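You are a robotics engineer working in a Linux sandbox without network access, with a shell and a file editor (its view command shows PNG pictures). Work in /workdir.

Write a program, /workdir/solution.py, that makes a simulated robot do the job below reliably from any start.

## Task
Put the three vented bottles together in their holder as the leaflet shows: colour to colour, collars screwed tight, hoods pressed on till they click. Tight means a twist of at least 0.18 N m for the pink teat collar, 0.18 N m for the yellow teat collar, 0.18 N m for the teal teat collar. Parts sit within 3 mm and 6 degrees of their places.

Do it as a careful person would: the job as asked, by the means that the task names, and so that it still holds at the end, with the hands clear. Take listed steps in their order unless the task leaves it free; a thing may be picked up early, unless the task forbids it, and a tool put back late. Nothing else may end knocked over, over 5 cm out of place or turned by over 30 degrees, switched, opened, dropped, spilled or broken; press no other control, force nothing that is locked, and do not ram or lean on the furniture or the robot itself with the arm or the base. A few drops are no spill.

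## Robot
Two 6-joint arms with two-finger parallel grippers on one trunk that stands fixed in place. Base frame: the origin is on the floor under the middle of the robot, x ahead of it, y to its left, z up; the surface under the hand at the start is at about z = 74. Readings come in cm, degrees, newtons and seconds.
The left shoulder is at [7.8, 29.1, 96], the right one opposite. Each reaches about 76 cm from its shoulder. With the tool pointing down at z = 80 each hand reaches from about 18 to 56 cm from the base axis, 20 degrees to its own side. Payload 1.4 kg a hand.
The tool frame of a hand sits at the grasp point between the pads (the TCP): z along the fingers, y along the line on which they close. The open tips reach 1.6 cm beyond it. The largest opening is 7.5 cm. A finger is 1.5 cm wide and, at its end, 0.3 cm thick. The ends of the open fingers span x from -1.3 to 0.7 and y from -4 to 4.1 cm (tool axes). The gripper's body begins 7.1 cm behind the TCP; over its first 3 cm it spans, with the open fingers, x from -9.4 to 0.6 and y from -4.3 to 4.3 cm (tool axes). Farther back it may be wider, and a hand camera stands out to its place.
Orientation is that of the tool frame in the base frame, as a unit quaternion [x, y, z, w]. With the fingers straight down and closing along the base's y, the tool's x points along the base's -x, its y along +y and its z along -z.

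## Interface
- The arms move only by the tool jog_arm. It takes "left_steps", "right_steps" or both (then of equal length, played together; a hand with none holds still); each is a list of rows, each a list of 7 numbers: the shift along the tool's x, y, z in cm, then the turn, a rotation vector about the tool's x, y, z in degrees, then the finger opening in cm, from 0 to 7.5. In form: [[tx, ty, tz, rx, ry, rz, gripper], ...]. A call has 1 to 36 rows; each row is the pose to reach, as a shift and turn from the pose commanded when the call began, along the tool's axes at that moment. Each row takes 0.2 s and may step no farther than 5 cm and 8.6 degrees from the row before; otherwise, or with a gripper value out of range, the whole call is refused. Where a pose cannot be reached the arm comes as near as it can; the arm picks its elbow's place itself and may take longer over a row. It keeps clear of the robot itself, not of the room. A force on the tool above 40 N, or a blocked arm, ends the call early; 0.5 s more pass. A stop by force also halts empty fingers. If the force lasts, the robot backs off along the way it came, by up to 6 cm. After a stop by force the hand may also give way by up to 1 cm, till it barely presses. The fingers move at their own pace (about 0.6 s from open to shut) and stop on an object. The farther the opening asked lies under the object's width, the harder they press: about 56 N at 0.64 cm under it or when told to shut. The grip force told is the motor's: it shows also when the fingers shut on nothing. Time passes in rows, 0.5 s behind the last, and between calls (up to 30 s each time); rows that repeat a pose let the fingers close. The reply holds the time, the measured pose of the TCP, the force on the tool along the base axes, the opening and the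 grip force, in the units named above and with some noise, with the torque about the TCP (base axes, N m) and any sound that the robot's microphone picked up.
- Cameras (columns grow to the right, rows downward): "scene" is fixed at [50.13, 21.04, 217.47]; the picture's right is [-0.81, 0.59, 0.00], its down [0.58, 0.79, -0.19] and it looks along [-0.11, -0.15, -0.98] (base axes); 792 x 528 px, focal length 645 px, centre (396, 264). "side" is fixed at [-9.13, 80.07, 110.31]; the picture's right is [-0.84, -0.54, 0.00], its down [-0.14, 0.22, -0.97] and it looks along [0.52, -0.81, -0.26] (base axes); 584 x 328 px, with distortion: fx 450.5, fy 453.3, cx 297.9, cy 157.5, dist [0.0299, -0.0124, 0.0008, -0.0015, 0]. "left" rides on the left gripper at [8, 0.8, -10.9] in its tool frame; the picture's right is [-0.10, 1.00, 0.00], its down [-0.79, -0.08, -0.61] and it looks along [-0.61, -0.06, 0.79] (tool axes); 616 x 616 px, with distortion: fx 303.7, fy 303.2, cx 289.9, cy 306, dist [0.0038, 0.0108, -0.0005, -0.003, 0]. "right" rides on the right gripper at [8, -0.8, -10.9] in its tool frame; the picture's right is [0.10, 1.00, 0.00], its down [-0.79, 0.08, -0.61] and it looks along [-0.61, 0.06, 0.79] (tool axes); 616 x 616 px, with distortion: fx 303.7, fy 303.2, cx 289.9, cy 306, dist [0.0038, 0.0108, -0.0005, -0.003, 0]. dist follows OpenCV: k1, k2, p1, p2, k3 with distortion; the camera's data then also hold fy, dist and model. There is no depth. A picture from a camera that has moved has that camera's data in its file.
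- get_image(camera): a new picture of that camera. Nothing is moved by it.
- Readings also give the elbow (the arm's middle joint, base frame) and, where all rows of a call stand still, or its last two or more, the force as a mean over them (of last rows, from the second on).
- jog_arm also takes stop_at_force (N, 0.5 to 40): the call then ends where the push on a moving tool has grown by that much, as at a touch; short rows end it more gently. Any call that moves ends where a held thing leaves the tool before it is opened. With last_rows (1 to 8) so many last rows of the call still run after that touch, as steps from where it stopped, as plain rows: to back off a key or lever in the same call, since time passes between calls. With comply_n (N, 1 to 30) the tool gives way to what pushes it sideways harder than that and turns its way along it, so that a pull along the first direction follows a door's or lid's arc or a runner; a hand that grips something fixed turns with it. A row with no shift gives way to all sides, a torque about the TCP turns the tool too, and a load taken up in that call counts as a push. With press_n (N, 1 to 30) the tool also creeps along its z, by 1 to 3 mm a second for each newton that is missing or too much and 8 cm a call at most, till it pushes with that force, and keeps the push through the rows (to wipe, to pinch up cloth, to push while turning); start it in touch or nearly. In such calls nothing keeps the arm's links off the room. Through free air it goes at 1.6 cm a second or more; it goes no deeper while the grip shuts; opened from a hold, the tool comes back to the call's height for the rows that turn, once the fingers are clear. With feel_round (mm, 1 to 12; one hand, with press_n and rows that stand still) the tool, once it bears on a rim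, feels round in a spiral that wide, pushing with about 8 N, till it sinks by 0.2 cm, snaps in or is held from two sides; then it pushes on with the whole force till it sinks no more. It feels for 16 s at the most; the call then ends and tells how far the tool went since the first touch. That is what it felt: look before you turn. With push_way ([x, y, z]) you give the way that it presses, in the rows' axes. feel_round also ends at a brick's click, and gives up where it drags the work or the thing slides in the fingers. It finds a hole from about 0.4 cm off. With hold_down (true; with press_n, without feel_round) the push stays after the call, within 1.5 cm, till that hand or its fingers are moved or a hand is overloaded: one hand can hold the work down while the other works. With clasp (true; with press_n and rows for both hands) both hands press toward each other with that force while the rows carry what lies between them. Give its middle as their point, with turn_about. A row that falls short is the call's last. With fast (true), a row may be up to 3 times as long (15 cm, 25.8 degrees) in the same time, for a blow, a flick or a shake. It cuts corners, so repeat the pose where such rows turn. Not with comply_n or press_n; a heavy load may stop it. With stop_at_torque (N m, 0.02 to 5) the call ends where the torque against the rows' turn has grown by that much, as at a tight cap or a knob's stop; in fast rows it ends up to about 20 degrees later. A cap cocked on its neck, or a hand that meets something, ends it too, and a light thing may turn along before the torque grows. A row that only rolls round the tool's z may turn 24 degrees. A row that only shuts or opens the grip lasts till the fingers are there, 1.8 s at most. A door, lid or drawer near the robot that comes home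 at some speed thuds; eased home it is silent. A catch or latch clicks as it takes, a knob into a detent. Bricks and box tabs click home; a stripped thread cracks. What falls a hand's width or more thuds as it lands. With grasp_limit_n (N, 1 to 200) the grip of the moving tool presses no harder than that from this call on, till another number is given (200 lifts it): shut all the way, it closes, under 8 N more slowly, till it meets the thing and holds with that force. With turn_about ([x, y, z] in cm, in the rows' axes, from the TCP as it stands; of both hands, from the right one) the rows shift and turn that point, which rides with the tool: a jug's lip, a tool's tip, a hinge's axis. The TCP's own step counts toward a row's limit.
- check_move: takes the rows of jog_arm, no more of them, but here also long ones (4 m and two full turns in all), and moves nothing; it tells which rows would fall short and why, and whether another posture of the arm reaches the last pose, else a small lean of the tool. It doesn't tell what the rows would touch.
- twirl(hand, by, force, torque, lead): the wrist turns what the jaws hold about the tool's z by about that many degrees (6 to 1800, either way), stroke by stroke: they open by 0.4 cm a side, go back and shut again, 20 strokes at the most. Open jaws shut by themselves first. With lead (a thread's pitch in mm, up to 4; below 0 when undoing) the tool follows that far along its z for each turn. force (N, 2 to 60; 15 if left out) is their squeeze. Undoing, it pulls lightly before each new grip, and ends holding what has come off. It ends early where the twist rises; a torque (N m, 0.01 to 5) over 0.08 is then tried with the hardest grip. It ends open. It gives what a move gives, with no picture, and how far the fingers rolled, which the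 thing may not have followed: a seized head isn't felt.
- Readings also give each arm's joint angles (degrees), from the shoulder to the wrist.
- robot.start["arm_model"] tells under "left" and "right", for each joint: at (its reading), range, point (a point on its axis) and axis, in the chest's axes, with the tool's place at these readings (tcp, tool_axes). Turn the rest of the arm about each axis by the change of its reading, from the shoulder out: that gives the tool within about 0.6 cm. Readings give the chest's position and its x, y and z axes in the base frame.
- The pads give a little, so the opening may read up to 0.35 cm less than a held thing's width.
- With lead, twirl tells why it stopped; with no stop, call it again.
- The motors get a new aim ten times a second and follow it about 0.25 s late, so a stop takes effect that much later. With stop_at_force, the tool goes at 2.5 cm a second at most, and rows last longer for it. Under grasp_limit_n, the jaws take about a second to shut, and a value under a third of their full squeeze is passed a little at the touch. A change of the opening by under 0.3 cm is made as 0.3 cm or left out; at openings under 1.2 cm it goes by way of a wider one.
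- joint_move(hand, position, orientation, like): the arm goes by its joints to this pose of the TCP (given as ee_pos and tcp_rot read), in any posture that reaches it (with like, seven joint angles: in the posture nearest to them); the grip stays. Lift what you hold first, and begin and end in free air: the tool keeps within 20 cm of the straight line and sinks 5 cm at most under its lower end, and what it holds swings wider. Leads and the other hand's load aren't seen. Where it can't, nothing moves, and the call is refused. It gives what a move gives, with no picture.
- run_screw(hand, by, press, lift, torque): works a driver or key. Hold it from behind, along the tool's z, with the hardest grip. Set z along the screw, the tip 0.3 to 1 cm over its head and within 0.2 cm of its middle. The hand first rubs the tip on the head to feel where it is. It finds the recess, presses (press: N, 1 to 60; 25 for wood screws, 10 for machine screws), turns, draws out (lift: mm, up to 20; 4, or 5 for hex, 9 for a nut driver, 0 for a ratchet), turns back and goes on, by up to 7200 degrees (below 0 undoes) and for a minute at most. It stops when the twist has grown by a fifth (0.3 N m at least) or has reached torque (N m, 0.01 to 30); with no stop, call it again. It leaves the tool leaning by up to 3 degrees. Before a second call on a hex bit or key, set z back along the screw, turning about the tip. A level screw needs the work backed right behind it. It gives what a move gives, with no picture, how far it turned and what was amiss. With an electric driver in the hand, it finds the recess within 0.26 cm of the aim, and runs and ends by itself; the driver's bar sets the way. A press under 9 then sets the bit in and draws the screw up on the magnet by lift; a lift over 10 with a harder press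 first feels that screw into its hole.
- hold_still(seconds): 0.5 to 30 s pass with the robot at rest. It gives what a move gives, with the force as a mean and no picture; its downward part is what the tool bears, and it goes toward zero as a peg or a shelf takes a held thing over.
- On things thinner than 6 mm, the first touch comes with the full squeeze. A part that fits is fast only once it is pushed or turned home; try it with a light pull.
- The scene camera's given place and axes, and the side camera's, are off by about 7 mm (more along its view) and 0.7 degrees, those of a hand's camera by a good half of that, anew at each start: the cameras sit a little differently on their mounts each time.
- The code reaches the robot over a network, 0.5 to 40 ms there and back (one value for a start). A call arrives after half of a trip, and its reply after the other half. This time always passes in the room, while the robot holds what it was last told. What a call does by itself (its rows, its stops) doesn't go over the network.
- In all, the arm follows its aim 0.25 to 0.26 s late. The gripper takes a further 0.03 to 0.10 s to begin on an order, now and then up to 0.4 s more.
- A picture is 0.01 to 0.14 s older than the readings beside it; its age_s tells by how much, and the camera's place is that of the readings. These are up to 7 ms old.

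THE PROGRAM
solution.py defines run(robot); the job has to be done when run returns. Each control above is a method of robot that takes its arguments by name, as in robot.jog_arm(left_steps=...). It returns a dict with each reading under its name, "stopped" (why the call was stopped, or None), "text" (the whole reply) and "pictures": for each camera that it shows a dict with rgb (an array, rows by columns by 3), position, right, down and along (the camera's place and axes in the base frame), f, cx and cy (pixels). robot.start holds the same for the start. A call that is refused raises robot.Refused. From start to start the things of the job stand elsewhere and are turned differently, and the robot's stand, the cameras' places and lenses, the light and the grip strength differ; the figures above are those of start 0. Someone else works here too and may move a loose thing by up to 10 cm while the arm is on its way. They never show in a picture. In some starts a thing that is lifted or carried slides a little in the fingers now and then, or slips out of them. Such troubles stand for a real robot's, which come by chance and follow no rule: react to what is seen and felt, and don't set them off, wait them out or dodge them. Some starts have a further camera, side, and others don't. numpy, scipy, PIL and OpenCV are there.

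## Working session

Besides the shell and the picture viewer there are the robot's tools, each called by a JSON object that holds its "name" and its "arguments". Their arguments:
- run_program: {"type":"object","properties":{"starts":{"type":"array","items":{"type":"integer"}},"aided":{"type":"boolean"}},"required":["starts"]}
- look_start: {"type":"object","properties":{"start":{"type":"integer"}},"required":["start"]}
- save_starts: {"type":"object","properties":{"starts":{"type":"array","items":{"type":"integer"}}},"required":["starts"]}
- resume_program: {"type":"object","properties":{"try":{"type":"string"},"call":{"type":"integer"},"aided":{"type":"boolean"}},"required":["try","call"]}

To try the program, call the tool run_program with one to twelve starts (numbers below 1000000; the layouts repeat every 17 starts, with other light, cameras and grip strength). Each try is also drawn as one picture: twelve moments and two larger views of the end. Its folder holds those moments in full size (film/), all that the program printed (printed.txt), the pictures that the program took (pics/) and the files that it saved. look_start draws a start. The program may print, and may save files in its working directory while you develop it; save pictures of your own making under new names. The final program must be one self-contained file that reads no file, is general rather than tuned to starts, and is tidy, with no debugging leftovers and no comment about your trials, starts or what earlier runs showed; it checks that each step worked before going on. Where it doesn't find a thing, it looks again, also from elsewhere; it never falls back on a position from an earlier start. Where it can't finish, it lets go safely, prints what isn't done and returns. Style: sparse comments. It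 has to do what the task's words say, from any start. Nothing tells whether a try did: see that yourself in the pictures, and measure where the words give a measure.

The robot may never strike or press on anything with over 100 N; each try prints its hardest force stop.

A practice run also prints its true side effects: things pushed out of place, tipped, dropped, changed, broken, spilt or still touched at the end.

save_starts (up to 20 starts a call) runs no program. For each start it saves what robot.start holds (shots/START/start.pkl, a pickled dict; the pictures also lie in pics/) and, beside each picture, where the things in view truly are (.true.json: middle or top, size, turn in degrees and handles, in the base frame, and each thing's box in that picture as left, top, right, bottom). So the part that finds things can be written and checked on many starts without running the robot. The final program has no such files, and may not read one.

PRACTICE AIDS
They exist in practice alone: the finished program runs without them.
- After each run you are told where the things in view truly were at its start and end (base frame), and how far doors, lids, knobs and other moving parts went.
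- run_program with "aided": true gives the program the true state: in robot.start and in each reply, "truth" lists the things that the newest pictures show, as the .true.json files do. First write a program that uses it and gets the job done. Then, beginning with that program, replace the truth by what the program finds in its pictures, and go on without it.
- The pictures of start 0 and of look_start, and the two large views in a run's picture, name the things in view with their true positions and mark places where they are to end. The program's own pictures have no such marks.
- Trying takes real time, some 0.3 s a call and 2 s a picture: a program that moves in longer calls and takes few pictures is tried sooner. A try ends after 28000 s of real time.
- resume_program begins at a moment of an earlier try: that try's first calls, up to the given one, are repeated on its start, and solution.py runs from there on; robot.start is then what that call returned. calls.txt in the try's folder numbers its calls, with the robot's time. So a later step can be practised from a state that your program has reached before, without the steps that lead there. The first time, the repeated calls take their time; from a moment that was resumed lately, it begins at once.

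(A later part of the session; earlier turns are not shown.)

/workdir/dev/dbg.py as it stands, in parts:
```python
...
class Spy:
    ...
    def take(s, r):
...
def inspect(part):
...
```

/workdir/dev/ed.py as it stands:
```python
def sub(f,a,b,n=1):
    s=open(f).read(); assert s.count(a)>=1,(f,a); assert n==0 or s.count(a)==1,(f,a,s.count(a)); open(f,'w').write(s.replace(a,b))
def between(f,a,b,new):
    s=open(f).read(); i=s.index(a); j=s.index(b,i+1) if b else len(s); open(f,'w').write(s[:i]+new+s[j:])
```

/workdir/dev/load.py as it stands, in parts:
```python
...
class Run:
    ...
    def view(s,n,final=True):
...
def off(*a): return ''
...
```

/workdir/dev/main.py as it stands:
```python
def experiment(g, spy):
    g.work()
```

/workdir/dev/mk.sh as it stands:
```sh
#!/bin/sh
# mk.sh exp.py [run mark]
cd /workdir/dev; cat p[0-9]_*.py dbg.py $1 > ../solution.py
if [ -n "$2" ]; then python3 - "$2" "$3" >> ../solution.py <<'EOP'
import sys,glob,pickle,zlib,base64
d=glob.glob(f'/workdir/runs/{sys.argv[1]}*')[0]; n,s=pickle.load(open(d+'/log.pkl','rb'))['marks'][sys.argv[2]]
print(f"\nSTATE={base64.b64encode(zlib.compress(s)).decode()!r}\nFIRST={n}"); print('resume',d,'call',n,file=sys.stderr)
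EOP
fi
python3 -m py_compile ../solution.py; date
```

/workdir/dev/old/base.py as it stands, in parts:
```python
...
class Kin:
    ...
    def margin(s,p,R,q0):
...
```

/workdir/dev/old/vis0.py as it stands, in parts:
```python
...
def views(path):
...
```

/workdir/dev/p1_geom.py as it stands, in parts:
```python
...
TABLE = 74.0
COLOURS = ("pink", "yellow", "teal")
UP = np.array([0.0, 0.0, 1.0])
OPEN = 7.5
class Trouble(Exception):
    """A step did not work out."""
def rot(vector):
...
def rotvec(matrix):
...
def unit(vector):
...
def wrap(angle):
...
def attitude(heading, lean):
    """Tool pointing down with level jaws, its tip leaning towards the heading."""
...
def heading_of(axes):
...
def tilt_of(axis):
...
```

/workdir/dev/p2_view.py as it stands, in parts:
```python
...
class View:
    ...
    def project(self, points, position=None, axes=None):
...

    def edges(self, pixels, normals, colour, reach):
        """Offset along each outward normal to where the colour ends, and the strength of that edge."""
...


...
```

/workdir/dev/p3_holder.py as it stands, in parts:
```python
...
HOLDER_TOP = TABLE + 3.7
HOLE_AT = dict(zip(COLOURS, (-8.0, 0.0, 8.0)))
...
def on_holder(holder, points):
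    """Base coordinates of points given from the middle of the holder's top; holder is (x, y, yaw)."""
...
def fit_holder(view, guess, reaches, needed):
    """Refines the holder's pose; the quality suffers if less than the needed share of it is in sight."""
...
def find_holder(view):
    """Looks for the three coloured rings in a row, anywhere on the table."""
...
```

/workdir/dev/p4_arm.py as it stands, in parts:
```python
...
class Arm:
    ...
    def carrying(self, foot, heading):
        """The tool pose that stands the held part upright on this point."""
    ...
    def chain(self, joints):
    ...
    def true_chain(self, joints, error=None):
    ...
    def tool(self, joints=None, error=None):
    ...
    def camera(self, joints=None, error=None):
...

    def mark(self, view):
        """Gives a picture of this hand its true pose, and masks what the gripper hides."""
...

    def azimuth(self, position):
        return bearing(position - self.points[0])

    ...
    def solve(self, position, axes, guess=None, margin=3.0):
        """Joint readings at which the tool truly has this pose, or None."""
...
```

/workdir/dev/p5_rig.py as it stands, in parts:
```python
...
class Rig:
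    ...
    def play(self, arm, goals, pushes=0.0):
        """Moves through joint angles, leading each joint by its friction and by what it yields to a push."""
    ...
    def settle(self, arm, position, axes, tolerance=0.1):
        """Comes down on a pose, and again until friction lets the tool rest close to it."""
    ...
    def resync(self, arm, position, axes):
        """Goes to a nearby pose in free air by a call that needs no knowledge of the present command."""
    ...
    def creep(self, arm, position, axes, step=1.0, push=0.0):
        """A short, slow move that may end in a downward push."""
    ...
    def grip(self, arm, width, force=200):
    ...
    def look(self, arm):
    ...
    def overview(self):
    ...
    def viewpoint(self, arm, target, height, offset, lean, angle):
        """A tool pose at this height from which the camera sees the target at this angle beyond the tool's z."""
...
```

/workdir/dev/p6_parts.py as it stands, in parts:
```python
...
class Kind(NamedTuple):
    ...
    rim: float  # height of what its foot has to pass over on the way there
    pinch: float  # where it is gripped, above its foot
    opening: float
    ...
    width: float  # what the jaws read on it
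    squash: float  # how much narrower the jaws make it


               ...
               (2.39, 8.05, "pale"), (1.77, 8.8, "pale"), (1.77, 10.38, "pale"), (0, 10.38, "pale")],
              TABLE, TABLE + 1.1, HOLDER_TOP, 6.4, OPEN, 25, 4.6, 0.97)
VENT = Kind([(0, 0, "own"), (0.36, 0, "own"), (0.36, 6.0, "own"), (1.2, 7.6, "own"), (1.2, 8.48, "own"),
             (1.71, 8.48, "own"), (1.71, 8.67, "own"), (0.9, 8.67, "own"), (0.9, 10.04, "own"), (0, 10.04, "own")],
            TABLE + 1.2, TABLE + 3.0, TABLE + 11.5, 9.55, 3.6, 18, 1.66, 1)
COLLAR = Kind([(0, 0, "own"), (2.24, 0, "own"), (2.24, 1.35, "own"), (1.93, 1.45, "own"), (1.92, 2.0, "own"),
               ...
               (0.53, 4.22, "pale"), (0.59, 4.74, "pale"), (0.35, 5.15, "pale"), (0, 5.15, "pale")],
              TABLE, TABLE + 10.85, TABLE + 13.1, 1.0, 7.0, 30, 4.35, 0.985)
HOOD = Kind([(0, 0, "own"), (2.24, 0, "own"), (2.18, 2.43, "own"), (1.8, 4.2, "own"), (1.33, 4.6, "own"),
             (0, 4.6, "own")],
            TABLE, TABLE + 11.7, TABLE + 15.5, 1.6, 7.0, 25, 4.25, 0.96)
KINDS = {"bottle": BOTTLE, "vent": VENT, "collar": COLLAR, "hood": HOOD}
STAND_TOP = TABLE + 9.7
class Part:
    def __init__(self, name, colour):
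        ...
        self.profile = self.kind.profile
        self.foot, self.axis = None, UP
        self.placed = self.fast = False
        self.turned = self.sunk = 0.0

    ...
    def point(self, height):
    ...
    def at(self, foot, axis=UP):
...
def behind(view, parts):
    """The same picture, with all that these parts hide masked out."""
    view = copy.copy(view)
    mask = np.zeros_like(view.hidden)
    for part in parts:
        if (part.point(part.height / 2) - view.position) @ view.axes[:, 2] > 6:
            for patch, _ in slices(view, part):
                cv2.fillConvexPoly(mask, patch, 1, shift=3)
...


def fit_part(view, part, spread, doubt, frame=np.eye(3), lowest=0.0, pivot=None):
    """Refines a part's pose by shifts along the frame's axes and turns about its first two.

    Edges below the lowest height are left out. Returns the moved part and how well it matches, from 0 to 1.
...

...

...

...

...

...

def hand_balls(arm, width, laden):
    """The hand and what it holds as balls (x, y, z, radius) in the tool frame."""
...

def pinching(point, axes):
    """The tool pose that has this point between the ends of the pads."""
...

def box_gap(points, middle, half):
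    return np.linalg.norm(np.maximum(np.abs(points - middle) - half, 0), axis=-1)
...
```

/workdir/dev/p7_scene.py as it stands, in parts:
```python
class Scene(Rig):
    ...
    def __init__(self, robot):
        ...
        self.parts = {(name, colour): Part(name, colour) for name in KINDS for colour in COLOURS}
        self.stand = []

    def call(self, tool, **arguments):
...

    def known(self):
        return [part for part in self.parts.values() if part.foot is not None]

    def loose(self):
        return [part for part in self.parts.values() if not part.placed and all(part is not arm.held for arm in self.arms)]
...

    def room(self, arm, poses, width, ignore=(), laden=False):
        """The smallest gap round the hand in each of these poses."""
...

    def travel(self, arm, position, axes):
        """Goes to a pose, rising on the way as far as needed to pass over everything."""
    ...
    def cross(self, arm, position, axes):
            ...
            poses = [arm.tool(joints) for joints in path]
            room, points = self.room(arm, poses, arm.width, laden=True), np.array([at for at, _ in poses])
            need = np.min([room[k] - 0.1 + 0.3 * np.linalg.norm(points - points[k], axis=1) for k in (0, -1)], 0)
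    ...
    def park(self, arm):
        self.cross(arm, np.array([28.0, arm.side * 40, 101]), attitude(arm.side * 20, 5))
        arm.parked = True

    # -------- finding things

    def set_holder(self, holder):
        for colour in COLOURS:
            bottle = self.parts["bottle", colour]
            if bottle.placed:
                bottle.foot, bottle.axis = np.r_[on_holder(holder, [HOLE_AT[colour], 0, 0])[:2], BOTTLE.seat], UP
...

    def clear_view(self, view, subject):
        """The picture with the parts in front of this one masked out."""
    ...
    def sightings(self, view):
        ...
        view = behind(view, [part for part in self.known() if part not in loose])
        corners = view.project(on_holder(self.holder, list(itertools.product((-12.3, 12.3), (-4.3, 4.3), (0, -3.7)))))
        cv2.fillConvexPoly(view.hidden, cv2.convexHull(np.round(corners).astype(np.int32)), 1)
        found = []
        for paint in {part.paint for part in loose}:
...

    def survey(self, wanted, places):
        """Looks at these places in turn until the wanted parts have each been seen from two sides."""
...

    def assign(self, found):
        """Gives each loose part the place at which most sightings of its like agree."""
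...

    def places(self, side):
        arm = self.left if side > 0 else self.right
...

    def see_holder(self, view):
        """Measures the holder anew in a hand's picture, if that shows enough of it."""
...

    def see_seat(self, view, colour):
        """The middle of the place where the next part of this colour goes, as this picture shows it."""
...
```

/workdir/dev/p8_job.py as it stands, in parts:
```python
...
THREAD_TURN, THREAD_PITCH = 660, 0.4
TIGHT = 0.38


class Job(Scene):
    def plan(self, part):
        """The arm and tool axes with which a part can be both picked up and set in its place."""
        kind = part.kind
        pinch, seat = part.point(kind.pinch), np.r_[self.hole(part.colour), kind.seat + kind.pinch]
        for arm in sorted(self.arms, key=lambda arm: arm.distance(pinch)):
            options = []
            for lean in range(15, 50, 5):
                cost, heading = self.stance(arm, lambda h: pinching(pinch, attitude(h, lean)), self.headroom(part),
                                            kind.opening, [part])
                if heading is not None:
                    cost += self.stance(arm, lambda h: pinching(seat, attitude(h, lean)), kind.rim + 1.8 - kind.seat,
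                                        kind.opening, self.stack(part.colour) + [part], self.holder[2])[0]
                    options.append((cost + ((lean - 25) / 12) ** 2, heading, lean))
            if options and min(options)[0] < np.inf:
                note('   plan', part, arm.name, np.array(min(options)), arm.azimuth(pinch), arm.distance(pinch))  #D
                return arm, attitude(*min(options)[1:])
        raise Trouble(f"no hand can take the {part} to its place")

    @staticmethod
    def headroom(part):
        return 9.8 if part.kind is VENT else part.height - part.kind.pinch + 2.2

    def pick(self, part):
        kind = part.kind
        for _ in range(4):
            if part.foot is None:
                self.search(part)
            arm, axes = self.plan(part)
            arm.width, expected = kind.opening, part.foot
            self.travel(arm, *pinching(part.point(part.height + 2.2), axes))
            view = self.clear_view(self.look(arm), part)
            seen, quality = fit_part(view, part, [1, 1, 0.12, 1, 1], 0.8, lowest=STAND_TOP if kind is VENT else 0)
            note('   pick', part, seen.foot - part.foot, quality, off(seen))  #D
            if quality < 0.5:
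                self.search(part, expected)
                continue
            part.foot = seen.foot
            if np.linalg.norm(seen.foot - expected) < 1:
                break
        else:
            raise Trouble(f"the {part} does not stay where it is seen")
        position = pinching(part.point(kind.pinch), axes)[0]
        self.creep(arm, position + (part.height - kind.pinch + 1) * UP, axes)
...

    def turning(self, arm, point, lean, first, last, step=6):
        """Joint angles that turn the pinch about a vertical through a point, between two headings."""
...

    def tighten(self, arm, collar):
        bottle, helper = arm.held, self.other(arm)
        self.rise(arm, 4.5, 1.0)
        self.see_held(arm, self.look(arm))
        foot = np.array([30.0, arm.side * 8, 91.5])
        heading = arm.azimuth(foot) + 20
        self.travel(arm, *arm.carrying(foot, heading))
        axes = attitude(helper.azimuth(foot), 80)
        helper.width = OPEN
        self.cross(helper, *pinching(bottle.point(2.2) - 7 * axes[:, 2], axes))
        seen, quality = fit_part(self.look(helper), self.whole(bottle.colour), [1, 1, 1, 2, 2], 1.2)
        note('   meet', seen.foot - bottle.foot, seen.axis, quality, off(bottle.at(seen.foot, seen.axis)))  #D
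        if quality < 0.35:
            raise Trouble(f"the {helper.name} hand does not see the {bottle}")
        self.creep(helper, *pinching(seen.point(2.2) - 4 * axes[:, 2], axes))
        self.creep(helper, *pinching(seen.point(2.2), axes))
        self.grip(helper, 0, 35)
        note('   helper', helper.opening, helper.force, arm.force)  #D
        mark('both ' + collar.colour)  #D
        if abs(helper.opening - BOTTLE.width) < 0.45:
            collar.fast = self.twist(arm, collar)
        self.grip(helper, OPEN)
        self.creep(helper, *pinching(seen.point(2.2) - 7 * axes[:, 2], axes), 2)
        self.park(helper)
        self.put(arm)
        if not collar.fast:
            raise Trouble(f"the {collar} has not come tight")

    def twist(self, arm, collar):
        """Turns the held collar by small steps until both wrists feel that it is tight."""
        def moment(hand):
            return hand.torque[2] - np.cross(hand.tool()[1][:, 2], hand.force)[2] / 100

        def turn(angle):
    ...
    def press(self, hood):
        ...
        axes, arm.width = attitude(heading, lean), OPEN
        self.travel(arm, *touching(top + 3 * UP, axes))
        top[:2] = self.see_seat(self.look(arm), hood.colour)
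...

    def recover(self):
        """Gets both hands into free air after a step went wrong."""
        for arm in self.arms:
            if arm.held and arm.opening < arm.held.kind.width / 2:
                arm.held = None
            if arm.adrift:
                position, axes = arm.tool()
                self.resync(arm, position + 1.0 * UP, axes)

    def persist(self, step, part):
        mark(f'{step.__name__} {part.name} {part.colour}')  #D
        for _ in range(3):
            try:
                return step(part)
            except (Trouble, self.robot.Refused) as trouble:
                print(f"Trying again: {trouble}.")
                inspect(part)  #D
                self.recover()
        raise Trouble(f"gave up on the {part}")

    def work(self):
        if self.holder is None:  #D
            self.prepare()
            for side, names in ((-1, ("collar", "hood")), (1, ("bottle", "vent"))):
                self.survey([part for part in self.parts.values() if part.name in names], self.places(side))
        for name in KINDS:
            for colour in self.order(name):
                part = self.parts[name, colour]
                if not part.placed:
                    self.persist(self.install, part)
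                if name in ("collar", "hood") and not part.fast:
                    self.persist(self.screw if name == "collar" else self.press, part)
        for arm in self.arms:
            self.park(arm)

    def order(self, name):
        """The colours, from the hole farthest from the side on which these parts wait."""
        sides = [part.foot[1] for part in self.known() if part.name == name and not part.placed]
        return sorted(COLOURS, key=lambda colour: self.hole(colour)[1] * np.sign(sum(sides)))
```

```bash
cd /workdir/dev; cp -r . ../dev_020 2>/dev/null; cat > t_e.py <<'E'
from ed import *
# ---- arm: masks, trunk
between('p4_arm.py', '    def mark(self, view):', '    def azimuth(', '''    def finger(self, side):
        """One finger as convex sets of corners, in the tool frame."""
        tip = [[0.65, -0.1, 1.7], [-0.7, -0.1, 1.7], [0.65, 0.35, 1.7], [-1.5, -0.1, 0.3], [-2.5, -0.1, -1.2],
               [0.7, 0.65, -1.2]]
        root = [[0.7, 0.65, -1.2], [-1.5, -0.1, 0.3], [-7, -0.1, -6.3], [0.75, -0.1, -7], [0.75, 2.45, -7],
                [0.7, 2.45, -5.6]]
        return [(np.array(shape) + [0, self.opening / 2, 0]) * [1, side, 1] for shape in (tip, root)]

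    def mark(self, view):
        """Gives a picture of this hand its true pose, and masks what the gripper hides."""
        body = np.array(list(itertools.product([0.8], (-6.5, 6.5), (-6.3, -11))))
        view.hide([view.project(shape, *self.mount) for shape in [body] + self.finger(-1) + self.finger(1)], 2)
        view.position, view.axes = self.camera()

    def screen(self, view):
        """Masks what this hand hides of its load in the other hand's picture."""
        position, axes = self.tool()
        body = np.array(list(itertools.product((-9.4, 0.8), (-4.5, 4.5), (-7, -14))))
        shapes = [body] + self.finger(np.sign((view.position - position) @ axes[:, 1]))
        view.hide([view.project(shape @ axes.T + position) for shape in shapes], 3)

''')
sub('p2_view.py', '''    def edges(self, pixels''', '''    def hide(self, shapes, margin):
        """Masks the convex hulls of these sets of pixels, with a margin."""
        mask = np.zeros_like(self.hidden)
        for pixels in shapes:
            cv2.fillConvexPoly(mask, cv2.convexHull(np.round(8 * pixels).astype(np.int32)), 1, shift=3)
        self.hidden = np.maximum(self.hidden, cv2.dilate(mask, np.ones((2 * margin + 1,) * 2)))

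    def edges(self, pixels''')
between('p6_parts.py', '    view = copy.copy(view)\n    mask', '\n\ndef fit_part', '''    view = copy.copy(view)
    view.hide([patch / 8 for part in parts if (part.point(part.height / 2) - view.position) @ view.axes[:, 2] > 6
               for patch, _ in slices(view, part)], 2)
    return view
''')
between('p6_parts.py', 'def hand_balls', 'def pinching', '''def hand_balls(arm, width, laden=False):
    """The hand and what it holds as balls (x, y, z, radius) in the tool frame."""
    balls = [[x, side * (width / 2 + out), z, radius] for side in (-1, 1) for z, xs, out, radius in (
        (1.0, [0], 0.15, 0.5), (-0.5, [0, -1.5], 0.2, 0.6), (-2, [0, -1.5, -2.8], 0.35, 0.7),
        (-3.6, [-0.2, -2, -4], 0.7, 0.9), (-5.8, [-0.6, -3, -5.5, -8], 1.1, 1.3)) for x in xs]
    balls += [[x, y, -8, 1.5] for x in (-0.8, -4.4, -8) for y in (-3, 0, 3)]
    balls += [[-4.4, 0, z, 3.3] for z in (-11, -14, -17)] + [[-4.4, 0, -21, 5]]
    balls += [[8.6, 0.8 * arm.side, -11.7, 2], [5.5, 0, -12.5, 1.3], [2.5, 0, -13, 1.3]]
    if laden and arm.held:
        foot, axis = arm.hold
        size = min(arm.held.radius, arm.held.height / 2)
        balls += [[*(foot + height * axis), size] for height in np.linspace(size - 0.5, arm.held.height - size, 4)]
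    return np.array(balls)


def arm_balls(arm):
    """The whole arm where it stands, as balls in the base frame."""
    position, axes, points, _ = arm.true_chain(arm.joints)
    balls = hand_balls(arm, arm.opening, True)
    links = np.concatenate([np.linspace(points[k], points[k + 1], 8) for k in (1, 2, 3)])
    return np.r_[np.c_[balls[:, :3] @ axes.T + position, balls[:, 3]], np.c_[links, np.full(len(links), 4.5)]]


def trunk_gap(arm, joints):
    """How far the hand stays from the zone round the trunk that the robot will not enter, by its own reckoning."""
    position, axes = arm.chain(joints)[:2]
    balls = hand_balls(arm, OPEN)
    return (box_gap(balls[:, :3] @ axes.T + position, [0, 0, 60], [16.5, 44, 26]) - balls[:, 3]).min()


''')
E
python3 t_e.py; cat > t_a.py <<'E'
import sys; sys.argv=sys.argv[:1]
exec(open('/workdir/dev/t_seat.py').read())
for run in ('020_start6','020_start9','020_start11','018_start0'):
    r=Run(run); last=None
    for i,(name,kw,rep,st) in enumerate(r.log):
        if name=='jog_arm' and 'right_steps' in kw:
            a=r.arms['right']; g=trunk_gap(a,st['right']['joints'])
            if g<0.9 or 'out of reach' in rep['text']: print(run,i+1,round(g,2),rep['right_ee_pos'],'OUT' if 'out of reach' in rep['text'] else '')
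a=r.arms['right']; print(a.limits.T, a.chain(a.joints)[2])
E
python3 t_a.py
```

```text
020_start6 198 0.87 [31.23, -33.23, 75.86] 
020_start6 199 0.04 [31.23, -33.23, 75.79] 
020_start6 200 -0.0 [31.42, -33.31, 79.92] 
020_start6 201 0.34 [37.42, 13.32, 90.67] 
020_start6 272 0.66 [29.49, -15.58, 81.19] 
020_start6 273 -0.12 [29.53, -15.6, 80.88] OUT
020_start6 276 -0.06 [29.7, -15.57, 82.57] 
020_start6 278 0.84 [29.62, -15.72, 81.22] 
020_start6 279 0.0 [29.63, -15.57, 76.86] OUT
020_start6 282 -0.44 [30.15, -15.95, 82.44] 
020_start9 161 0.6 [23.84, -27.44, 80.68] 
020_start9 162 0.18 [23.93, -27.29, 75.69] 
020_start9 163 0.24 [23.95, -27.28, 75.68] 
020_start9 164 0.23 [24.29, -27.17, 79.91] 
020_start9 165 0.55 [38.14, 11.77, 90.2] 
020_start9 235 0.89 [24.89, -13.65, 79.83] 
020_start9 302 0.79 [22.55, -21.33, 80.98] 
020_start9 303 0.05 [22.54, -21.33, 80.97] OUT
020_start9 306 0.25 [22.8, -21.26, 82.4] 
020_start9 309 0.04 [22.66, -21.3, 79.34] OUT
020_start9 312 -0.27 [22.68, -21.29, 82.43] 
020_start9 314 0.83 [22.45, -21.41, 80.89] 
020_start9 315 -0.05 [22.56, -21.37, 80.58] OUT
020_start11 274 0.22 [25.75, -14.2, 76.43] 
020_start11 275 0.13 [25.83, -14.26, 80.66] 
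020_start11 276 0.4 [36.53, 4.88, 91.04] 
020_start11 341 0.52 [22.52, -22.67, 81.99] OUT
020_start11 344 0.14 [22.5, -22.99, 82.36] 
020_start11 346 0.4 [22.47, -23.01, 82.22] OUT
020_start11 349 0.17 [22.52, -22.71, 82.5] 
020_start11 351 0.45 [22.49, -22.74, 82.27] OUT
018_start0 6 0.76 [22.64, -25.77, 76.05] 
018_start0 7 0.76 [23.08, -25.92, 80.04] 
[[-148.  -88.    2.  -88.    2. -118.]
 [ 173.  118.  175.   88.  178.  118.]] [[  6.   -30.    91.88]
 [  7.76 -30.96  95.97]
 [ 10.05 -32.21 122.24]
 [ 32.15 -44.31 121.01]
 [ 35.67 -46.24 113.65]
 [ 32.2  -44.39 110.08]]
```

```bash
cd /workdir/dev; cat > t_e.py <<'E'
from ed import *
f='p6_parts.py'
sub(f,'''    pinch: float  # where''','''    poise: float  # height of its foot for the last lining up
    play: float  # how far off it may be then
    pinch: float  # where''')
sub(f,'TABLE, TABLE + 1.1, HOLDER_TOP, 6.4, OPEN, 25, 4.6, 0.97)','TABLE, TABLE + 1.1, HOLDER_TOP, HOLDER_TOP + 1, 0.14, 6.4, OPEN, 25, 4.6)')
sub(f,'TABLE + 11.5, 9.55, 3.6, 18, 1.66, 1)','TABLE + 11.5, TABLE + 12.5, 0.25, 9.55, 3.6, 18, 1.66)')
sub(f,'TABLE + 13.1, 1.0, 7.0, 30, 4.35, 0.985)','TABLE + 13.1, TABLE + 12.2, 0.08, 1.0, OPEN, 30, 4.35)')
sub(f,'TABLE + 15.5, 1.6, 7.0, 25, 4.25, 0.96)','TABLE + 15.5, TABLE + 16.5, 0.18, 1.6, OPEN, 25, 4.25)')
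sub(f,'    squash: float  # how much narrower the jaws make it\n','')
sub(f,'self.foot, self.axis = None, UP\n','self.foot, self.axis, self.home = None, UP, None\n')

f='p7_scene.py'
between(f,'    def known(self):','    def known(self):' if 0 else '    def loose(self):','''    def shape(self, part):
        return self.whole(part.colour) if part.kind is BOTTLE else part

    def known(self):
        return [part for part in self.parts.values() if part.foot is not None]

''')
between(f,'    def room(self','    def travel(self','''    def room(self, arm, poses, width, ignore=(), moving=False):
        """The smallest gap round the hand in each of these poses; a moving hand minds its load and the other arm."""
        balls = hand_balls(arm, width, moving)
        points, tips = np.array([at + balls[:, :3] @ axes.T for at, axes in poses]), balls[:, 3] < 0.8
        gaps = [points[..., 2] - TABLE + 2 * tips, box_gap(points, [0, 0, 60], [15, 50, 29.5])]
        gaps += [cylinder_gap(points, side.points[0] - 10 * UP, UP, 7, 20) for side in self.arms]
        gaps += [cylinder_gap(points, np.r_[slot, TABLE], UP, 5.3, STAND_TOP - TABLE) + 2 * tips for slot in self.stand]
        if self.holder is not None:
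            gaps.append(box_gap((points - on_holder(self.holder, [0, 0, -2])) @ rot([0, 0, self.holder[2]]), 0, [12, 4, 2]))
        if moving:
            others = arm_balls(self.other(arm))
            gaps.append((np.linalg.norm(points[:, :, None] - others[:, :3], axis=-1) - others[:, 3]).min(-1) - 2)
        carried = [arm.held] + (self.stack(arm.held.colour) if arm.held and arm.held.kind is BOTTLE else [])
        gaps += [cylinder_gap(points, part.foot, part.axis, part.radius, part.height)
                 for part in self.known() if part not in ignore and part not in carried]
        return (np.min(gaps, 0) - balls[:, 3]).min(1)

    def stance(self, arm, pose_at, lift, width, ignore, shun=None, headings=None):
        """The cost and heading of the best way to bring the hand to pose_at(heading) from this far above.

        Headings near the shunned bearing cost more. The cost is infinite if there is no way.
        """
        azimuth = arm.azimuth(pose_at(0)[0])
        offsets = np.arange(-100, 101, 10) if headings is None else wrap(np.array(headings) - azimuth)
        headings = azimuth + offsets
        poses = [pose_at(heading) for heading in headings]
        room = self.room(arm, poses, width, ignore)
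        costs = (offsets / 50) ** 2 + 3 * np.maximum(2.2 - room, 0) ** 2
        costs += [sum(6 for name, at, facing in self.barred if name == arm.name and np.linalg.norm(at - position) < 8
                      and np.linalg.norm(rotvec(facing.T @ axes)) < 12) for position, axes in poses]
        if shun is not None:
            costs += 1.5 * np.exp(-(np.sin(np.radians(headings - shun)) / 0.45) ** 2)
        best = np.inf, None
        for k in np.argsort(costs):
            low = arm.solve(*poses[k]) if room[k] > 0.4 and costs[k] < best[0] else None
            high = None if low is None else arm.solve(poses[k][0] + lift * UP, poses[k][1], low)
            gap = 0 if high is None else trunk_gap(arm, low)
            if gap > 0.4:
                best = min(best, (costs[k] + (max(56 - high[2], 0) / 11) ** 2 + 8 * max(1.3 - gap, 0) ** 2, headings[k]))
        return best

''')
sub(f,"        self.stand = []\n","        self.stand, self.barred = [], []\n")
sub(f,"room, points = self.room(arm, poses, arm.width, laden=True), np.array([at for at, _ in poses])",
      "room, points = self.room(arm, poses, max(arm.width, arm.opening), moving=True), np.array([at for at, _ in poses])")
sub(f,'''        corners = view.project(on_holder(self.holder, list(itertools.product((-12.3, 12.3), (-4.3, 4.3), (0, -3.7)))))
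        cv2.fillConvexPoly(view.hidden, cv2.convexHull(np.round(corners).astype(np.int32)), 1)
''','''        view.hide([view.project(on_holder(self.holder, list(itertools.product((-12.3, 12.3), (-4.3, 4.3), (0, -3.7)))))], 0)
''')
between(f,'    def survey(self','    def assign(self','''    def lookout(self, spot, used):
        """A hand and a pose from which a spot on the table is seen slantwise, unlike the poses already used."""
        target, options = np.r_[spot, TABLE + 5], []
        for arm, x, y, offset in itertools.product(self.arms, range(27, 52, 6), range(-4, 53, 7), range(-90, 91, 30)):
            position = np.array([x, arm.side * y, 101.0])
            if np.linalg.norm(position[:2] - spot) < 24:
                axes = attitude(arm.azimuth(position) + offset, 15)
                ray = unit(target - position - axes @ arm.mount[0])
                aside = tilt_of(rot([0, 15, 0]) @ axes.T @ ray)
                cost = (aside / 15) ** 2 + ((tilt_of(-ray) - 36) / 9) ** 2 + (offset / 90) ** 2 + (arm.distance(target) / 40) ** 2
                cost += sum(4 * np.exp(-(np.linalg.norm(ray - earlier) / 0.4) ** 2)
                            for place, earlier in used if np.linalg.norm(place - spot) < 8)
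                options.append((cost, arm, position, axes, ray))
        for _, arm, position, axes, ray in sorted(options, key=lambda option: option[0]):
            if arm.solve(position, axes, margin=5) is not None and self.room(arm, [(position, axes)], OPEN)[0] > 2:
                used.append((spot, ray))
                return arm, position, axes
        return None

    def survey(self, wanted, spots):
        """Looks at these spots in turn, and closer at what shows up, until the wanted parts have been seen twice."""
        found, used, spots = self.sightings(self.overview()), [], [np.array(spot, float) for spot in spots]
        while spots and len(used) < 24:
            missing = [(part.name, part.paint) for part in wanted if part.foot is None]
            hints = [seen.foot[:2] for seen, *_ in found if (seen.name, seen.paint) in missing and len(used) > 1
                     and all(np.linalg.norm(seen.foot - part.foot) > 2 for part in self.known())
                     and sum(np.linalg.norm(seen.foot[:2] - place) < 3 for place, _ in used) < 2]
            lookout = hints and self.lookout(hints[0], used) or self.lookout(spots.pop(0), used)
            if lookout:
                self.travel(*lookout)
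                found += self.sightings(self.look(lookout[0]))
                self.assign(found)
                if all(part.foot is not None for part in wanted):
                    return True
        return False

''')
between(f,'    def places(self','    def see_holder(','''    @staticmethod
    def spots(side):
        return [(x, side * y) for x, y in ((32, 28), (50, 28), (32, 28), (50, 28), (36, 10), (44, 42), (54, 10), (28, 40))]

    def search(self, part, near=None):
        """Looks for a part round the place where it was, then all over the table."""
        part.foot = None
        side = 1 if near is None or near[1] > 0 else -1
        spots = ([] if near is None else [near[:2]] * 3) + self.spots(side) + self.spots(-side)
        if not self.survey([part], spots):
            raise Trouble(f"the {part} is nowhere to be seen")

    def notice(self, view):
        """Takes note of loose parts that a picture shows to have been moved, and tells whether there are any."""
        moved = False
        for seen, quality, _ in self.sightings(view):
            part = self.parts[seen.name, seen.colour]
            if (quality > 0.7 and part.kind is not VENT and part.foot is not None and np.linalg.norm(seen.foot - part.foot) < 14
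                    and all(np.linalg.norm(seen.foot - other.foot) > 2 for other in self.known())):
                note('      moved', part, seen.foot - part.foot, quality, off(seen))  #D
                part.foot, part.axis, moved = seen.foot, seen.axis, True
        return moved

''')
between(f,'    def see_seat(',None,'''    def fit_stack(self, view, colour, spread, doubt):
        """How far the top of a placed bottle is seen from where it is thought to be, or None if it is not there."""
        whole = self.whole(colour)
        top = whole.point(whole.height - 1.5)
        seen, quality = fit_part(self.clear_view(view, whole), whole, spread, doubt, lowest=HOLDER_TOP + 0.3, pivot=top)
        note('      stack', colour, seen.point(whole.height - 1.5) - top, seen.axis, quality, off(self.parts['bottle', colour].at(seen.foot, seen.axis)))  #D
        return seen.point(whole.height - 1.5) - top if quality > 0.45 else None

    def see_seat(self, view, colour):
        """The middle of the place where the next part of this colour goes, as this picture shows it."""
        found, bottle = self.see_holder(view), self.parts["bottle", colour]
        if bottle.placed:
            shift = self.fit_stack(view, colour, [0.3, 0.3, 0.1, 0.5, 0.5], 0.5)
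            found = shift is not None
            if found:
                bottle.foot = bottle.foot + shift * [1, 1, 0]
                self.align()
        if not found:
            raise Trouble(f"the {colour} place is not where it was")
        return self.seat(colour)

    def seat(self, colour):
        bottle = self.parts["bottle", colour]
        return bottle.foot[:2] if bottle.placed else self.hole(colour)

    def watch(self, arm, target):
        """Brings the free hand to where its camera sees this hand's work from the side."""
        helper, facing, options = self.other(arm), heading_of(arm.tool()[1]), []
        for offset, rise, slant in itertools.product(range(-70, 71, 10), (0, 3, 6, 10), (44, 52, 60)):
            pose = self.viewpoint(helper, target, max(target[2] + 11, 94) + rise, offset, slant - 15, 15)
            along = np.cos(np.radians(heading_of(pose[1]) - facing))
            options.append(((along / 0.4) ** 2 + (offset / 50) ** 2 + ((60 - slant) / 12) ** 2 + (rise / 6) ** 2, pose))
        for cost, pose in sorted(options, key=lambda option: option[0]):
            if helper.solve(*pose, margin=5) is not None and self.room(helper, [pose], OPEN, moving=True)[0] > 3:
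                note('   watch', helper.name, pose[0], heading_of(pose[1]), tilt_of(-pose[1][:, 2]), 'vs', facing, cost)  #D
                helper.width = OPEN
                return self.cross(helper, *pose)
        raise Trouble(f"the {helper.name} hand cannot get a side view")

    def side_view(self, arm, part):
        """A picture from the free hand, its camera's place corrected by the seat that a part is meant for."""
        helper = self.other(arm)
        if helper.parked:
            self.watch(arm, np.r_[self.seat(part.colour), part.kind.rim + 1])
        view = self.look(helper)
        arm.screen(view)
        holder, quality = fit_holder(behind(view, self.known()), self.holder, (12, 8, 5, 3, 2), 0.2)
        shift = None
        if quality > 0.5:
            shift = on_holder(holder, [HOLE_AT[part.colour], 0, 0]) - np.r_[self.hole(part.colour), HOLDER_TOP]
        note('      side holder', shift, quality)  #D
        if self.parts["bottle", part.colour].placed:
            view.position = view.position - (0 if shift is None else shift)
            shift = self.fit_stack(view, part.colour, [0.4, 0.4, 0.3, 0.3, 0.3], 0.8)
        if shift is None:
            raise Trouble(f"the {helper.name} hand does not see the {part.colour} place")
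        view.position = view.position - shift
        return view

    def see_held(self, arm):
        """Measures from the side how the held part sits between the fingers."""
        part, (position, axes) = arm.held, arm.tool()
        shape, pivot, across = self.shape(part), position + axes[:, 2], axes[:, 1]
        view = self.clear_view(self.side_view(arm, part), part)
        frame, fits = np.stack([unit(np.cross(across, part.axis)), across, part.axis], 1), []
        for swing, drop in itertools.product((0, 12, -12, 26, -26), (0, 0.9, 1.8)):
            turn = rot(swing * across)
            guess = shape.at(pivot + turn @ (part.foot - pivot) - drop * UP, turn @ part.axis)
            fits.append(fit_part(view, guess, [0.5, 0.01, 0.6, 0.05, 6], 0.7, frame, pivot=pivot))
            if max(quality for _, quality in fits) > 0.75 - 0.02 * len(fits) and len(fits) > 1:
                break
        seen, quality = max(fits, key=lambda fit: fit[1])
        note('      held', part, (seen.point(part.kind.pinch) - part.point(part.kind.pinch)) @ frame, (seen.axis @ frame)[:2] * 57, [round(float(f[1]), 2) for f in fits], off(part.at(seen.foot, seen.axis)))  #D
        if quality < 0.35:
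            raise Trouble(f"the {part} is not seen in the hand")
        arm.take(part, seen.foot, seen.axis)
''')

f='p8_job.py'
between(f,'    def plan(self','    def turning(','''    def plan(self, part):
        """The arm, the tool axes and the sideways offset with which a part can be picked up and set in its place."""
        kind = part.kind
        pinch, seat = part.point(kind.pinch), np.r_[self.hole(part.colour), kind.seat + kind.pinch]
        for arm in sorted(self.arms, key=lambda arm: arm.distance(pinch)):
            options = []
            for lean in range(15, 50, 5):
                placing = self.stance(arm, lambda h: pinching(seat, attitude(h, lean)), kind.rim + 2.8 - kind.seat,
                                      kind.opening, self.stack(part.colour) + [part], self.holder[2])[0]
                for offset in (0, 0.5, 1.0) if kind.pinch < 2 and pinch[0] < 27 else (0,):
                    cost, heading = self.stance(arm, lambda h: pinching(pinch, attitude(h, lean), offset),
                                                self.headroom(part), kind.opening, [part])
                    if cost + placing < np.inf:
                        options.append((cost + placing + ((lean - 25) / 12) ** 2 + 2 * offset, heading, lean, offset))
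            if options:
                _, heading, lean, offset = min(options)
                note('   plan', part, arm.name, np.array(min(options)), arm.azimuth(pinch), arm.distance(pinch))  #D
                return arm, attitude(heading, lean), offset
        raise Trouble(f"no hand can take the {part} to its place")

    @staticmethod
    def headroom(part):
        return 9.8 if part.kind is VENT else part.height - part.kind.pinch + 2.2

    def pick(self, part):
        kind = part.kind
        for _ in range(5):
            if part.foot is None:
                self.search(part, part.home)
            arm, axes, offset = self.plan(part)
            arm.width, part.home = kind.opening, part.foot
            self.travel(arm, *pinching(part.point(part.height + 2.2), axes, offset))
            view = self.look(arm)
            if self.notice(view):
                continue
            seen, quality = fit_part(self.clear_view(view, part), self.shape(part), [1, 1, 0.08, 1, 1], 0.8,
                                     lowest=STAND_TOP if kind is VENT else 0)
            note('   pick', part, seen.foot - part.foot, quality, off(seen))  #D
            part.foot = seen.foot if quality > 0.5 else None
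            if quality > 0.5 and np.linalg.norm(seen.foot - part.home) < (0.4 if seen.foot[0] < 32 else 1):
                break
        else:
            raise Trouble(f"the {part} does not stay where it is seen")
        position = pinching(part.point(kind.pinch), axes, offset)[0]
        self.creep(arm, position + (part.height - kind.pinch + 1) * UP, axes)
        self.creep(arm, position, axes)
        self.grip(arm, 0, kind.squeeze)
        note('   grip', arm.tool()[0] - position, arm.opening)  #D
        if abs(arm.opening - kind.width) > 0.45:
            self.let_go(arm, part)
            raise Trouble(f"the {part} was not gripped")
        position, axes = arm.tool()
        arm.take(part, part.foot - axes[:, 1] * ((part.point(kind.pinch) - position) @ axes[:, 1]), part.axis)
        self.rise(arm, 9.8 if kind is VENT else 4)
        return arm

    def let_go(self, arm, part):
        """Opens the hand and draws it up clear of a part."""
        arm.held = None
        self.grip(arm, min(part.kind.opening, arm.opening + 2.7))
        top = max(other.point(other.height)[2] for other in self.stack(part.colour) + [part]
                  if np.linalg.norm(other.foot[:2] - part.foot[:2]) < 2)
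        self.rise(arm, max(top + 3 - arm.tool()[0][2], 3))

    def hover(self, arm, spot, low, high):
        """Carries the held part to this height over a spot, with a heading in which it can be lowered."""
        part = arm.held
        _, heading = self.stance(arm, lambda h: arm.carrying(np.r_[spot, low], h), high - low, part.kind.opening,
                                 self.stack(part.colour), self.holder[2])
        if heading is None:
            raise Trouble(f"the {part} cannot be brought to its place as it is held")
        self.travel(arm, *arm.carrying(np.r_[spot, high], heading))
        return heading

    def put(self, arm):
        """Sets the held part in its place; where it hangs up, tries again a little to the side."""
        part = arm.held
        heading = self.hover(arm, self.seat(part.colour), part.kind.seat, part.kind.rim + 2.5)
        for nudge in ([0, 0], [0, 0], [-0.15, 0], [0.15, 0], [0, 0.15], [0, -0.15], [-0.3, 0], [0.3, 0]):
            self.line_up(arm, heading, rot([0, 0, heading])[:2, :2] @ nudge)
            if self.lower(arm):
                self.let_go(arm, part)
                return self.check(arm, part)
        raise Trouble(f"the {part} does not go down into its place")

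    def line_up(self, arm, heading, nudge):
        """Brings the held part upright just over its seat, watched by both hands."""
        part, kind = arm.held, arm.held.kind
        for attempt in range(7):
            seat = self.see_seat(self.look(arm), part.colour) + nudge
            self.see_held(arm)
            miss, tilt = np.linalg.norm(part.foot[:2] - seat), tilt_of(part.axis)
            note('   over', part, part.foot[:2] - seat, part.foot[2] - kind.poise, tilt, off(part, seat))  #D
            if attempt and miss < kind.play + 0.025 * attempt and tilt < 2 + 0.3 * attempt and part.foot[2] < kind.poise + 0.5:
                return
            height = kind.poise if miss < 0.7 and tilt < 5 else kind.rim + 1.5
            if part.foot[2] < kind.rim < height:
                self.rise(arm, height - part.foot[2])
            self.settle(arm, *arm.carrying(np.r_[seat, height], heading))
        raise Trouble(f"the {part} cannot be lined up")

    def lower(self, arm):
        """Lowers the held part straight down, and tells whether it went all the way."""
        part, kind, (position, axes) = arm.held, arm.held.kind, arm.tool(arm.goal)
        position = position - (position + axes @ arm.hold[0])[2] * UP
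        stages = [(kind.rim - 1.0, 0)] if kind.poise > kind.rim else []
        for height, push in stages + [(kind.seat + 0.25, 0) if kind is VENT else (kind.seat, 2)]:
            self.creep(arm, position + height * UP, axes, 0.7, push)
            note('   down', part.foot[:2] - self.seat(part.colour), part.foot[2] - height, arm.force)  #D
            if part.foot[2] > height + (0.38 if kind is COLLAR else 0.55):
                self.creep(arm, position + (kind.poise + 0.3) * UP, axes)
                return False
        self.play(arm, [arm.goal])
        return True

    def put_back(self, arm):
        """Returns the held part to where it was picked up."""
        part = arm.held
        heading = self.hover(arm, part.home[:2], part.kind.rest, part.kind.rest + self.headroom(part) + 1)
        self.creep(arm, *arm.carrying(np.r_[part.home[:2], part.kind.rest + 0.2], heading))
        self.let_go(arm, part)

    def check(self, arm, part):
        """Looks whether a part sits in its place, and notes it as placed or loose."""
        views, part.placed = [self.look(arm)], False
        expected = self.shape(part).at(np.r_[self.see_seat(views[0], part.colour), part.kind.seat])
        if not self.other(arm).parked:
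            views.append(self.side_view(arm, part))
        for view in views:
            seen, quality = fit_part(self.clear_view(view, expected), expected, [0.2, 0.2, 0.4, 3, 3], 0.6,
                                     lowest=VENT.rim if part.kind is VENT else HOLDER_TOP + 0.3)
            shift = seen.point(part.kind.pinch) - expected.point(part.kind.pinch)
            note('   check', part, shift, tilt_of(seen.axis), quality, off(part.at(seen.foot, seen.axis)))  #D
            part.foot, part.axis = seen.foot, seen.axis
            if quality < 0.45 or np.linalg.norm(shift[:2]) > 0.5 or abs(shift[2]) > 0.5 or tilt_of(seen.axis) > 7:
                raise Trouble(f"the {part} does not sit in its place")
        part.placed = True
        self.set_holder(self.holder)

    def install(self, part):
        arm = next((arm for arm in self.arms if arm.held is part), None) or self.pick(part)
        self.put(arm)

''')
between(f,'    def tighten(self','    def twist(','''    def tighten(self, arm, collar):
        """Lifts the bottle by its collar, twists the two against each other and sets the bottle back."""
        bottle, helper = arm.held, self.other(arm)
        self.rise(arm, 5, 1.0)
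        foot = np.array([30.0, arm.side * 8, 91.5])
        self.travel(arm, *arm.carrying(foot, arm.azimuth(foot) + 20))
        axes = attitude(helper.azimuth(foot), 80)
        helper.width = OPEN
        self.cross(helper, *pinching(bottle.point(2.2) - 7 * axes[:, 2], axes))
        view, whole = self.look(helper), self.whole(bottle.colour)
        seen, quality = max((fit_part(view, whole.at(whole.foot - drop * UP, whole.axis), [1, 1, 1, 3, 3], 1.2)
                             for drop in (0, 1.2)), key=lambda fit: fit[1])
        note('   meet', seen.foot - bottle.foot, seen.axis, quality, off(bottle.at(seen.foot, seen.axis)))  #D
        if quality < 0.35:
            raise Trouble(f"the {helper.name} hand does not see the {bottle}")
        try:
            self.creep(helper, *pinching(seen.point(2.2) - 4 * axes[:, 2], axes))
            self.creep(helper, *pinching(seen.point(2.2), axes))
            self.grip(helper, 0, 35)
            note('   helper', helper.opening, helper.force, arm.force)  #D
            mark('both ' + collar.colour)  #D
            if abs(helper.opening - BOTTLE.width) < 0.45:
                collar.fast = self.twist(arm, collar)
        finally:
            self.grip(helper, OPEN)
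            if helper.adrift:
                self.resync(helper, helper.tool()[0] - axes[:, 2], axes)
            self.creep(helper, *pinching(seen.point(2.2) - 7 * axes[:, 2], axes), 2)
        self.put(arm)
        if not collar.fast:
            raise Trouble(f"the {collar} has not come tight")

''')
between(f,'    def recover(self',None,'''    def recover(self):
        """Gets both hands out of the way after a step went wrong, and looks where the holder is."""
        for arm in self.arms:
            if not arm.parked:
                part = arm.held
                self.grip(arm, *((0, part.kind.squeeze) if part else (OPEN,)))
                if part and arm.opening < part.kind.width / 2:
                    part.home, part.foot, arm.held = part.foot, None, None
                    self.grip(arm, OPEN)
                if arm.adrift:
                    self.barred.append((arm.name, *arm.tool()))
                    self.resync(arm, arm.tool()[0] + UP, arm.tool()[1])
                self.rise(arm, max(arm.held.kind.rim + 2 - arm.held.foot[2], 1) if arm.held else 3)
        self.park_both()
        holder = find_holder(self.overview())
        if holder is not None and (np.abs(wrap(holder - self.holder)) > [1.2, 1.2, 5]).any():
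            self.set_holder(holder)

    def steps(self):
        """The leaflet's steps in their order, each as what to do and to which part."""
        steps = []
        for name in KINDS:
            side = np.sign(sum(part.foot[1] for part in self.known() if part.name == name))
            for colour in sorted(COLOURS, key=lambda colour: self.hole(colour)[1] * side):
                steps.append((self.install, self.parts[name, colour]))
                if name in ("collar", "hood"):
                    steps.append((self.screw if name == "collar" else self.press, self.parts[name, colour]))
        return steps

    def undone(self):
        return [(step, part) for step, part in self.steps() if not (part.placed if step == self.install else part.fast)]

    def work(self):
        if self.holder is None: self.prepare(); self.explore()  #D
        steps, failures, abandoned = self.steps(), {}, set()
        while True:
            undone = self.undone()
            step, part = next((item for item in steps if item in undone and item[1].colour not in abandoned), (None, None))
            if step is None:
                return
            mark(f'{step.__name__} {part.name} {part.colour}')  #D
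            try:
                step(part)
            except (Trouble, self.robot.Refused) as trouble:
                print(f"A step went wrong: {trouble}.")
                inspect(part)  #D
                failures[step, part] = failures.get((step, part), 0) + 1
                if failures[step, part] == ATTEMPTS:
                    abandoned.add(part.colour)
                self.attempt(self.recover)
                for arm in self.arms:
                    if arm.held and failures[step, part] > 1 and (step == self.install or part.colour in abandoned):
                        self.attempt(self.put_back, arm)

    def attempt(self, step, *arguments):
        try:
            step(*arguments)
        except (Trouble, self.robot.Refused) as trouble:
            print(f"A step went wrong: {trouble}.")
''')
sub(f,"TIGHT = 0.38\n","TIGHT = 0.38\nATTEMPTS = 5\n")
sub(f,"        self.travel(arm, *touching(top + 3 * UP, axes))","        self.travel(arm, *touching(top + 3 * UP, axes))")
f='p6_parts.py'
between(f,'def pinching','def box_gap','''def pinching(point, axes, offset=0.0):
    """The tool pose that has this point between the ends of the pads, or is offset from there away from the trunk."""
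    return point - axes[:, 2] + offset * axes[0, 1] * axes[:, 1], axes


''')
f='p7_scene.py'
sub(f,'''        arm.parked = True
''','''        arm.parked = True

    def park_both(self):
        """Parks the hands, first the one that stands farther from the holder."""
        for arm in sorted(self.arms, key=lambda arm: -abs(arm.tool()[0][1])):
            if not arm.parked:
                self.park(arm)
''')
sub(f,'''        for arm in self.arms:
            self.park(arm)
        for _ in range(4):''','''        self.park_both()
        for _ in range(4):''')
sub(f,'''    def clear_view(self''','''    def explore(self):
        for side, names in ((-1, ("collar", "hood")), (1, ("bottle", "vent"))):
            self.survey([part for part in self.parts.values() if part.name in names], self.spots(side))

    def clear_view(self''')
open('main.py','w').write('''def experiment(g, spy):
    g.work()
    g.park_both()
    print('UNDONE', [(s.__name__, str(p)) for s, p in g.undone()])
''')
E
python3 t_e.py; ./mk.sh main.py; cat t_plan.py
```

```text
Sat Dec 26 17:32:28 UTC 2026
exec(open('/workdir/dev/load.py').read())
import json,time
def truth(s):
    out={}
    for f in glob.glob(f'/workdir/shots/{s}/pics/*.true.json'):
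        for v in json.load(open(f)).values():
            if isinstance(v,list):
                for t in v: out[(t['name'],tuple(t['centre']))]=t
    return list(out.values())
N={'bottle': '%s vented bottle', 'collar': '%s teat collar', 'hood': '%s bottle hood'}
def world(s):
    class R: start=pickle.load(open(f'/workdir/shots/{s}/start.pkl','rb'))
    g=Job(R); T=truth(s)+truth(s+17)
    h=[t for t in T if 'holder' in t['name']][0]; g.holder=np.r_[h['centre'][:2],h['yaw']]
    vents=sorted({tuple(t['centre'][:2]) for t in T if t['name']=='vent tube'})
    for (n,c),p in g.parts.items():
        if n=='vent':
            if vents: p.foot=np.r_[vents.pop(),VENT.rest]; g.stand.append(p.foot[:2])
        else:
            t=[t for t in T if t['name']==N[n]%c]
            if t: p.foot=np.r_[t[0]['centre'][:2],TABLE]
    return g
if __name__=='__main__':
  for s in range(17):
    g=world(s); out=[]; t0=time.time()
    def note(*a): out.append(f"{a[1].name[0]}{a[1].colour[0]}:{a[2][0]} c{a[3][0]:.1f} o{a[3][1]-a[4]:.0f} l{a[3][2]:.0f}")
    for n in KINDS:
        for c in g.order(n):
            p=g.parts[n,c]
            if p.foot is not None:
                try: g.plan(p)
                except Trouble as e: out.append(f'FAIL {p} {p.foot}')
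            p.placed=True; g.set_holder(g.holder)
    print(s,f'{time.time()-t0:.0f}s',*out,sep=' | ')
```

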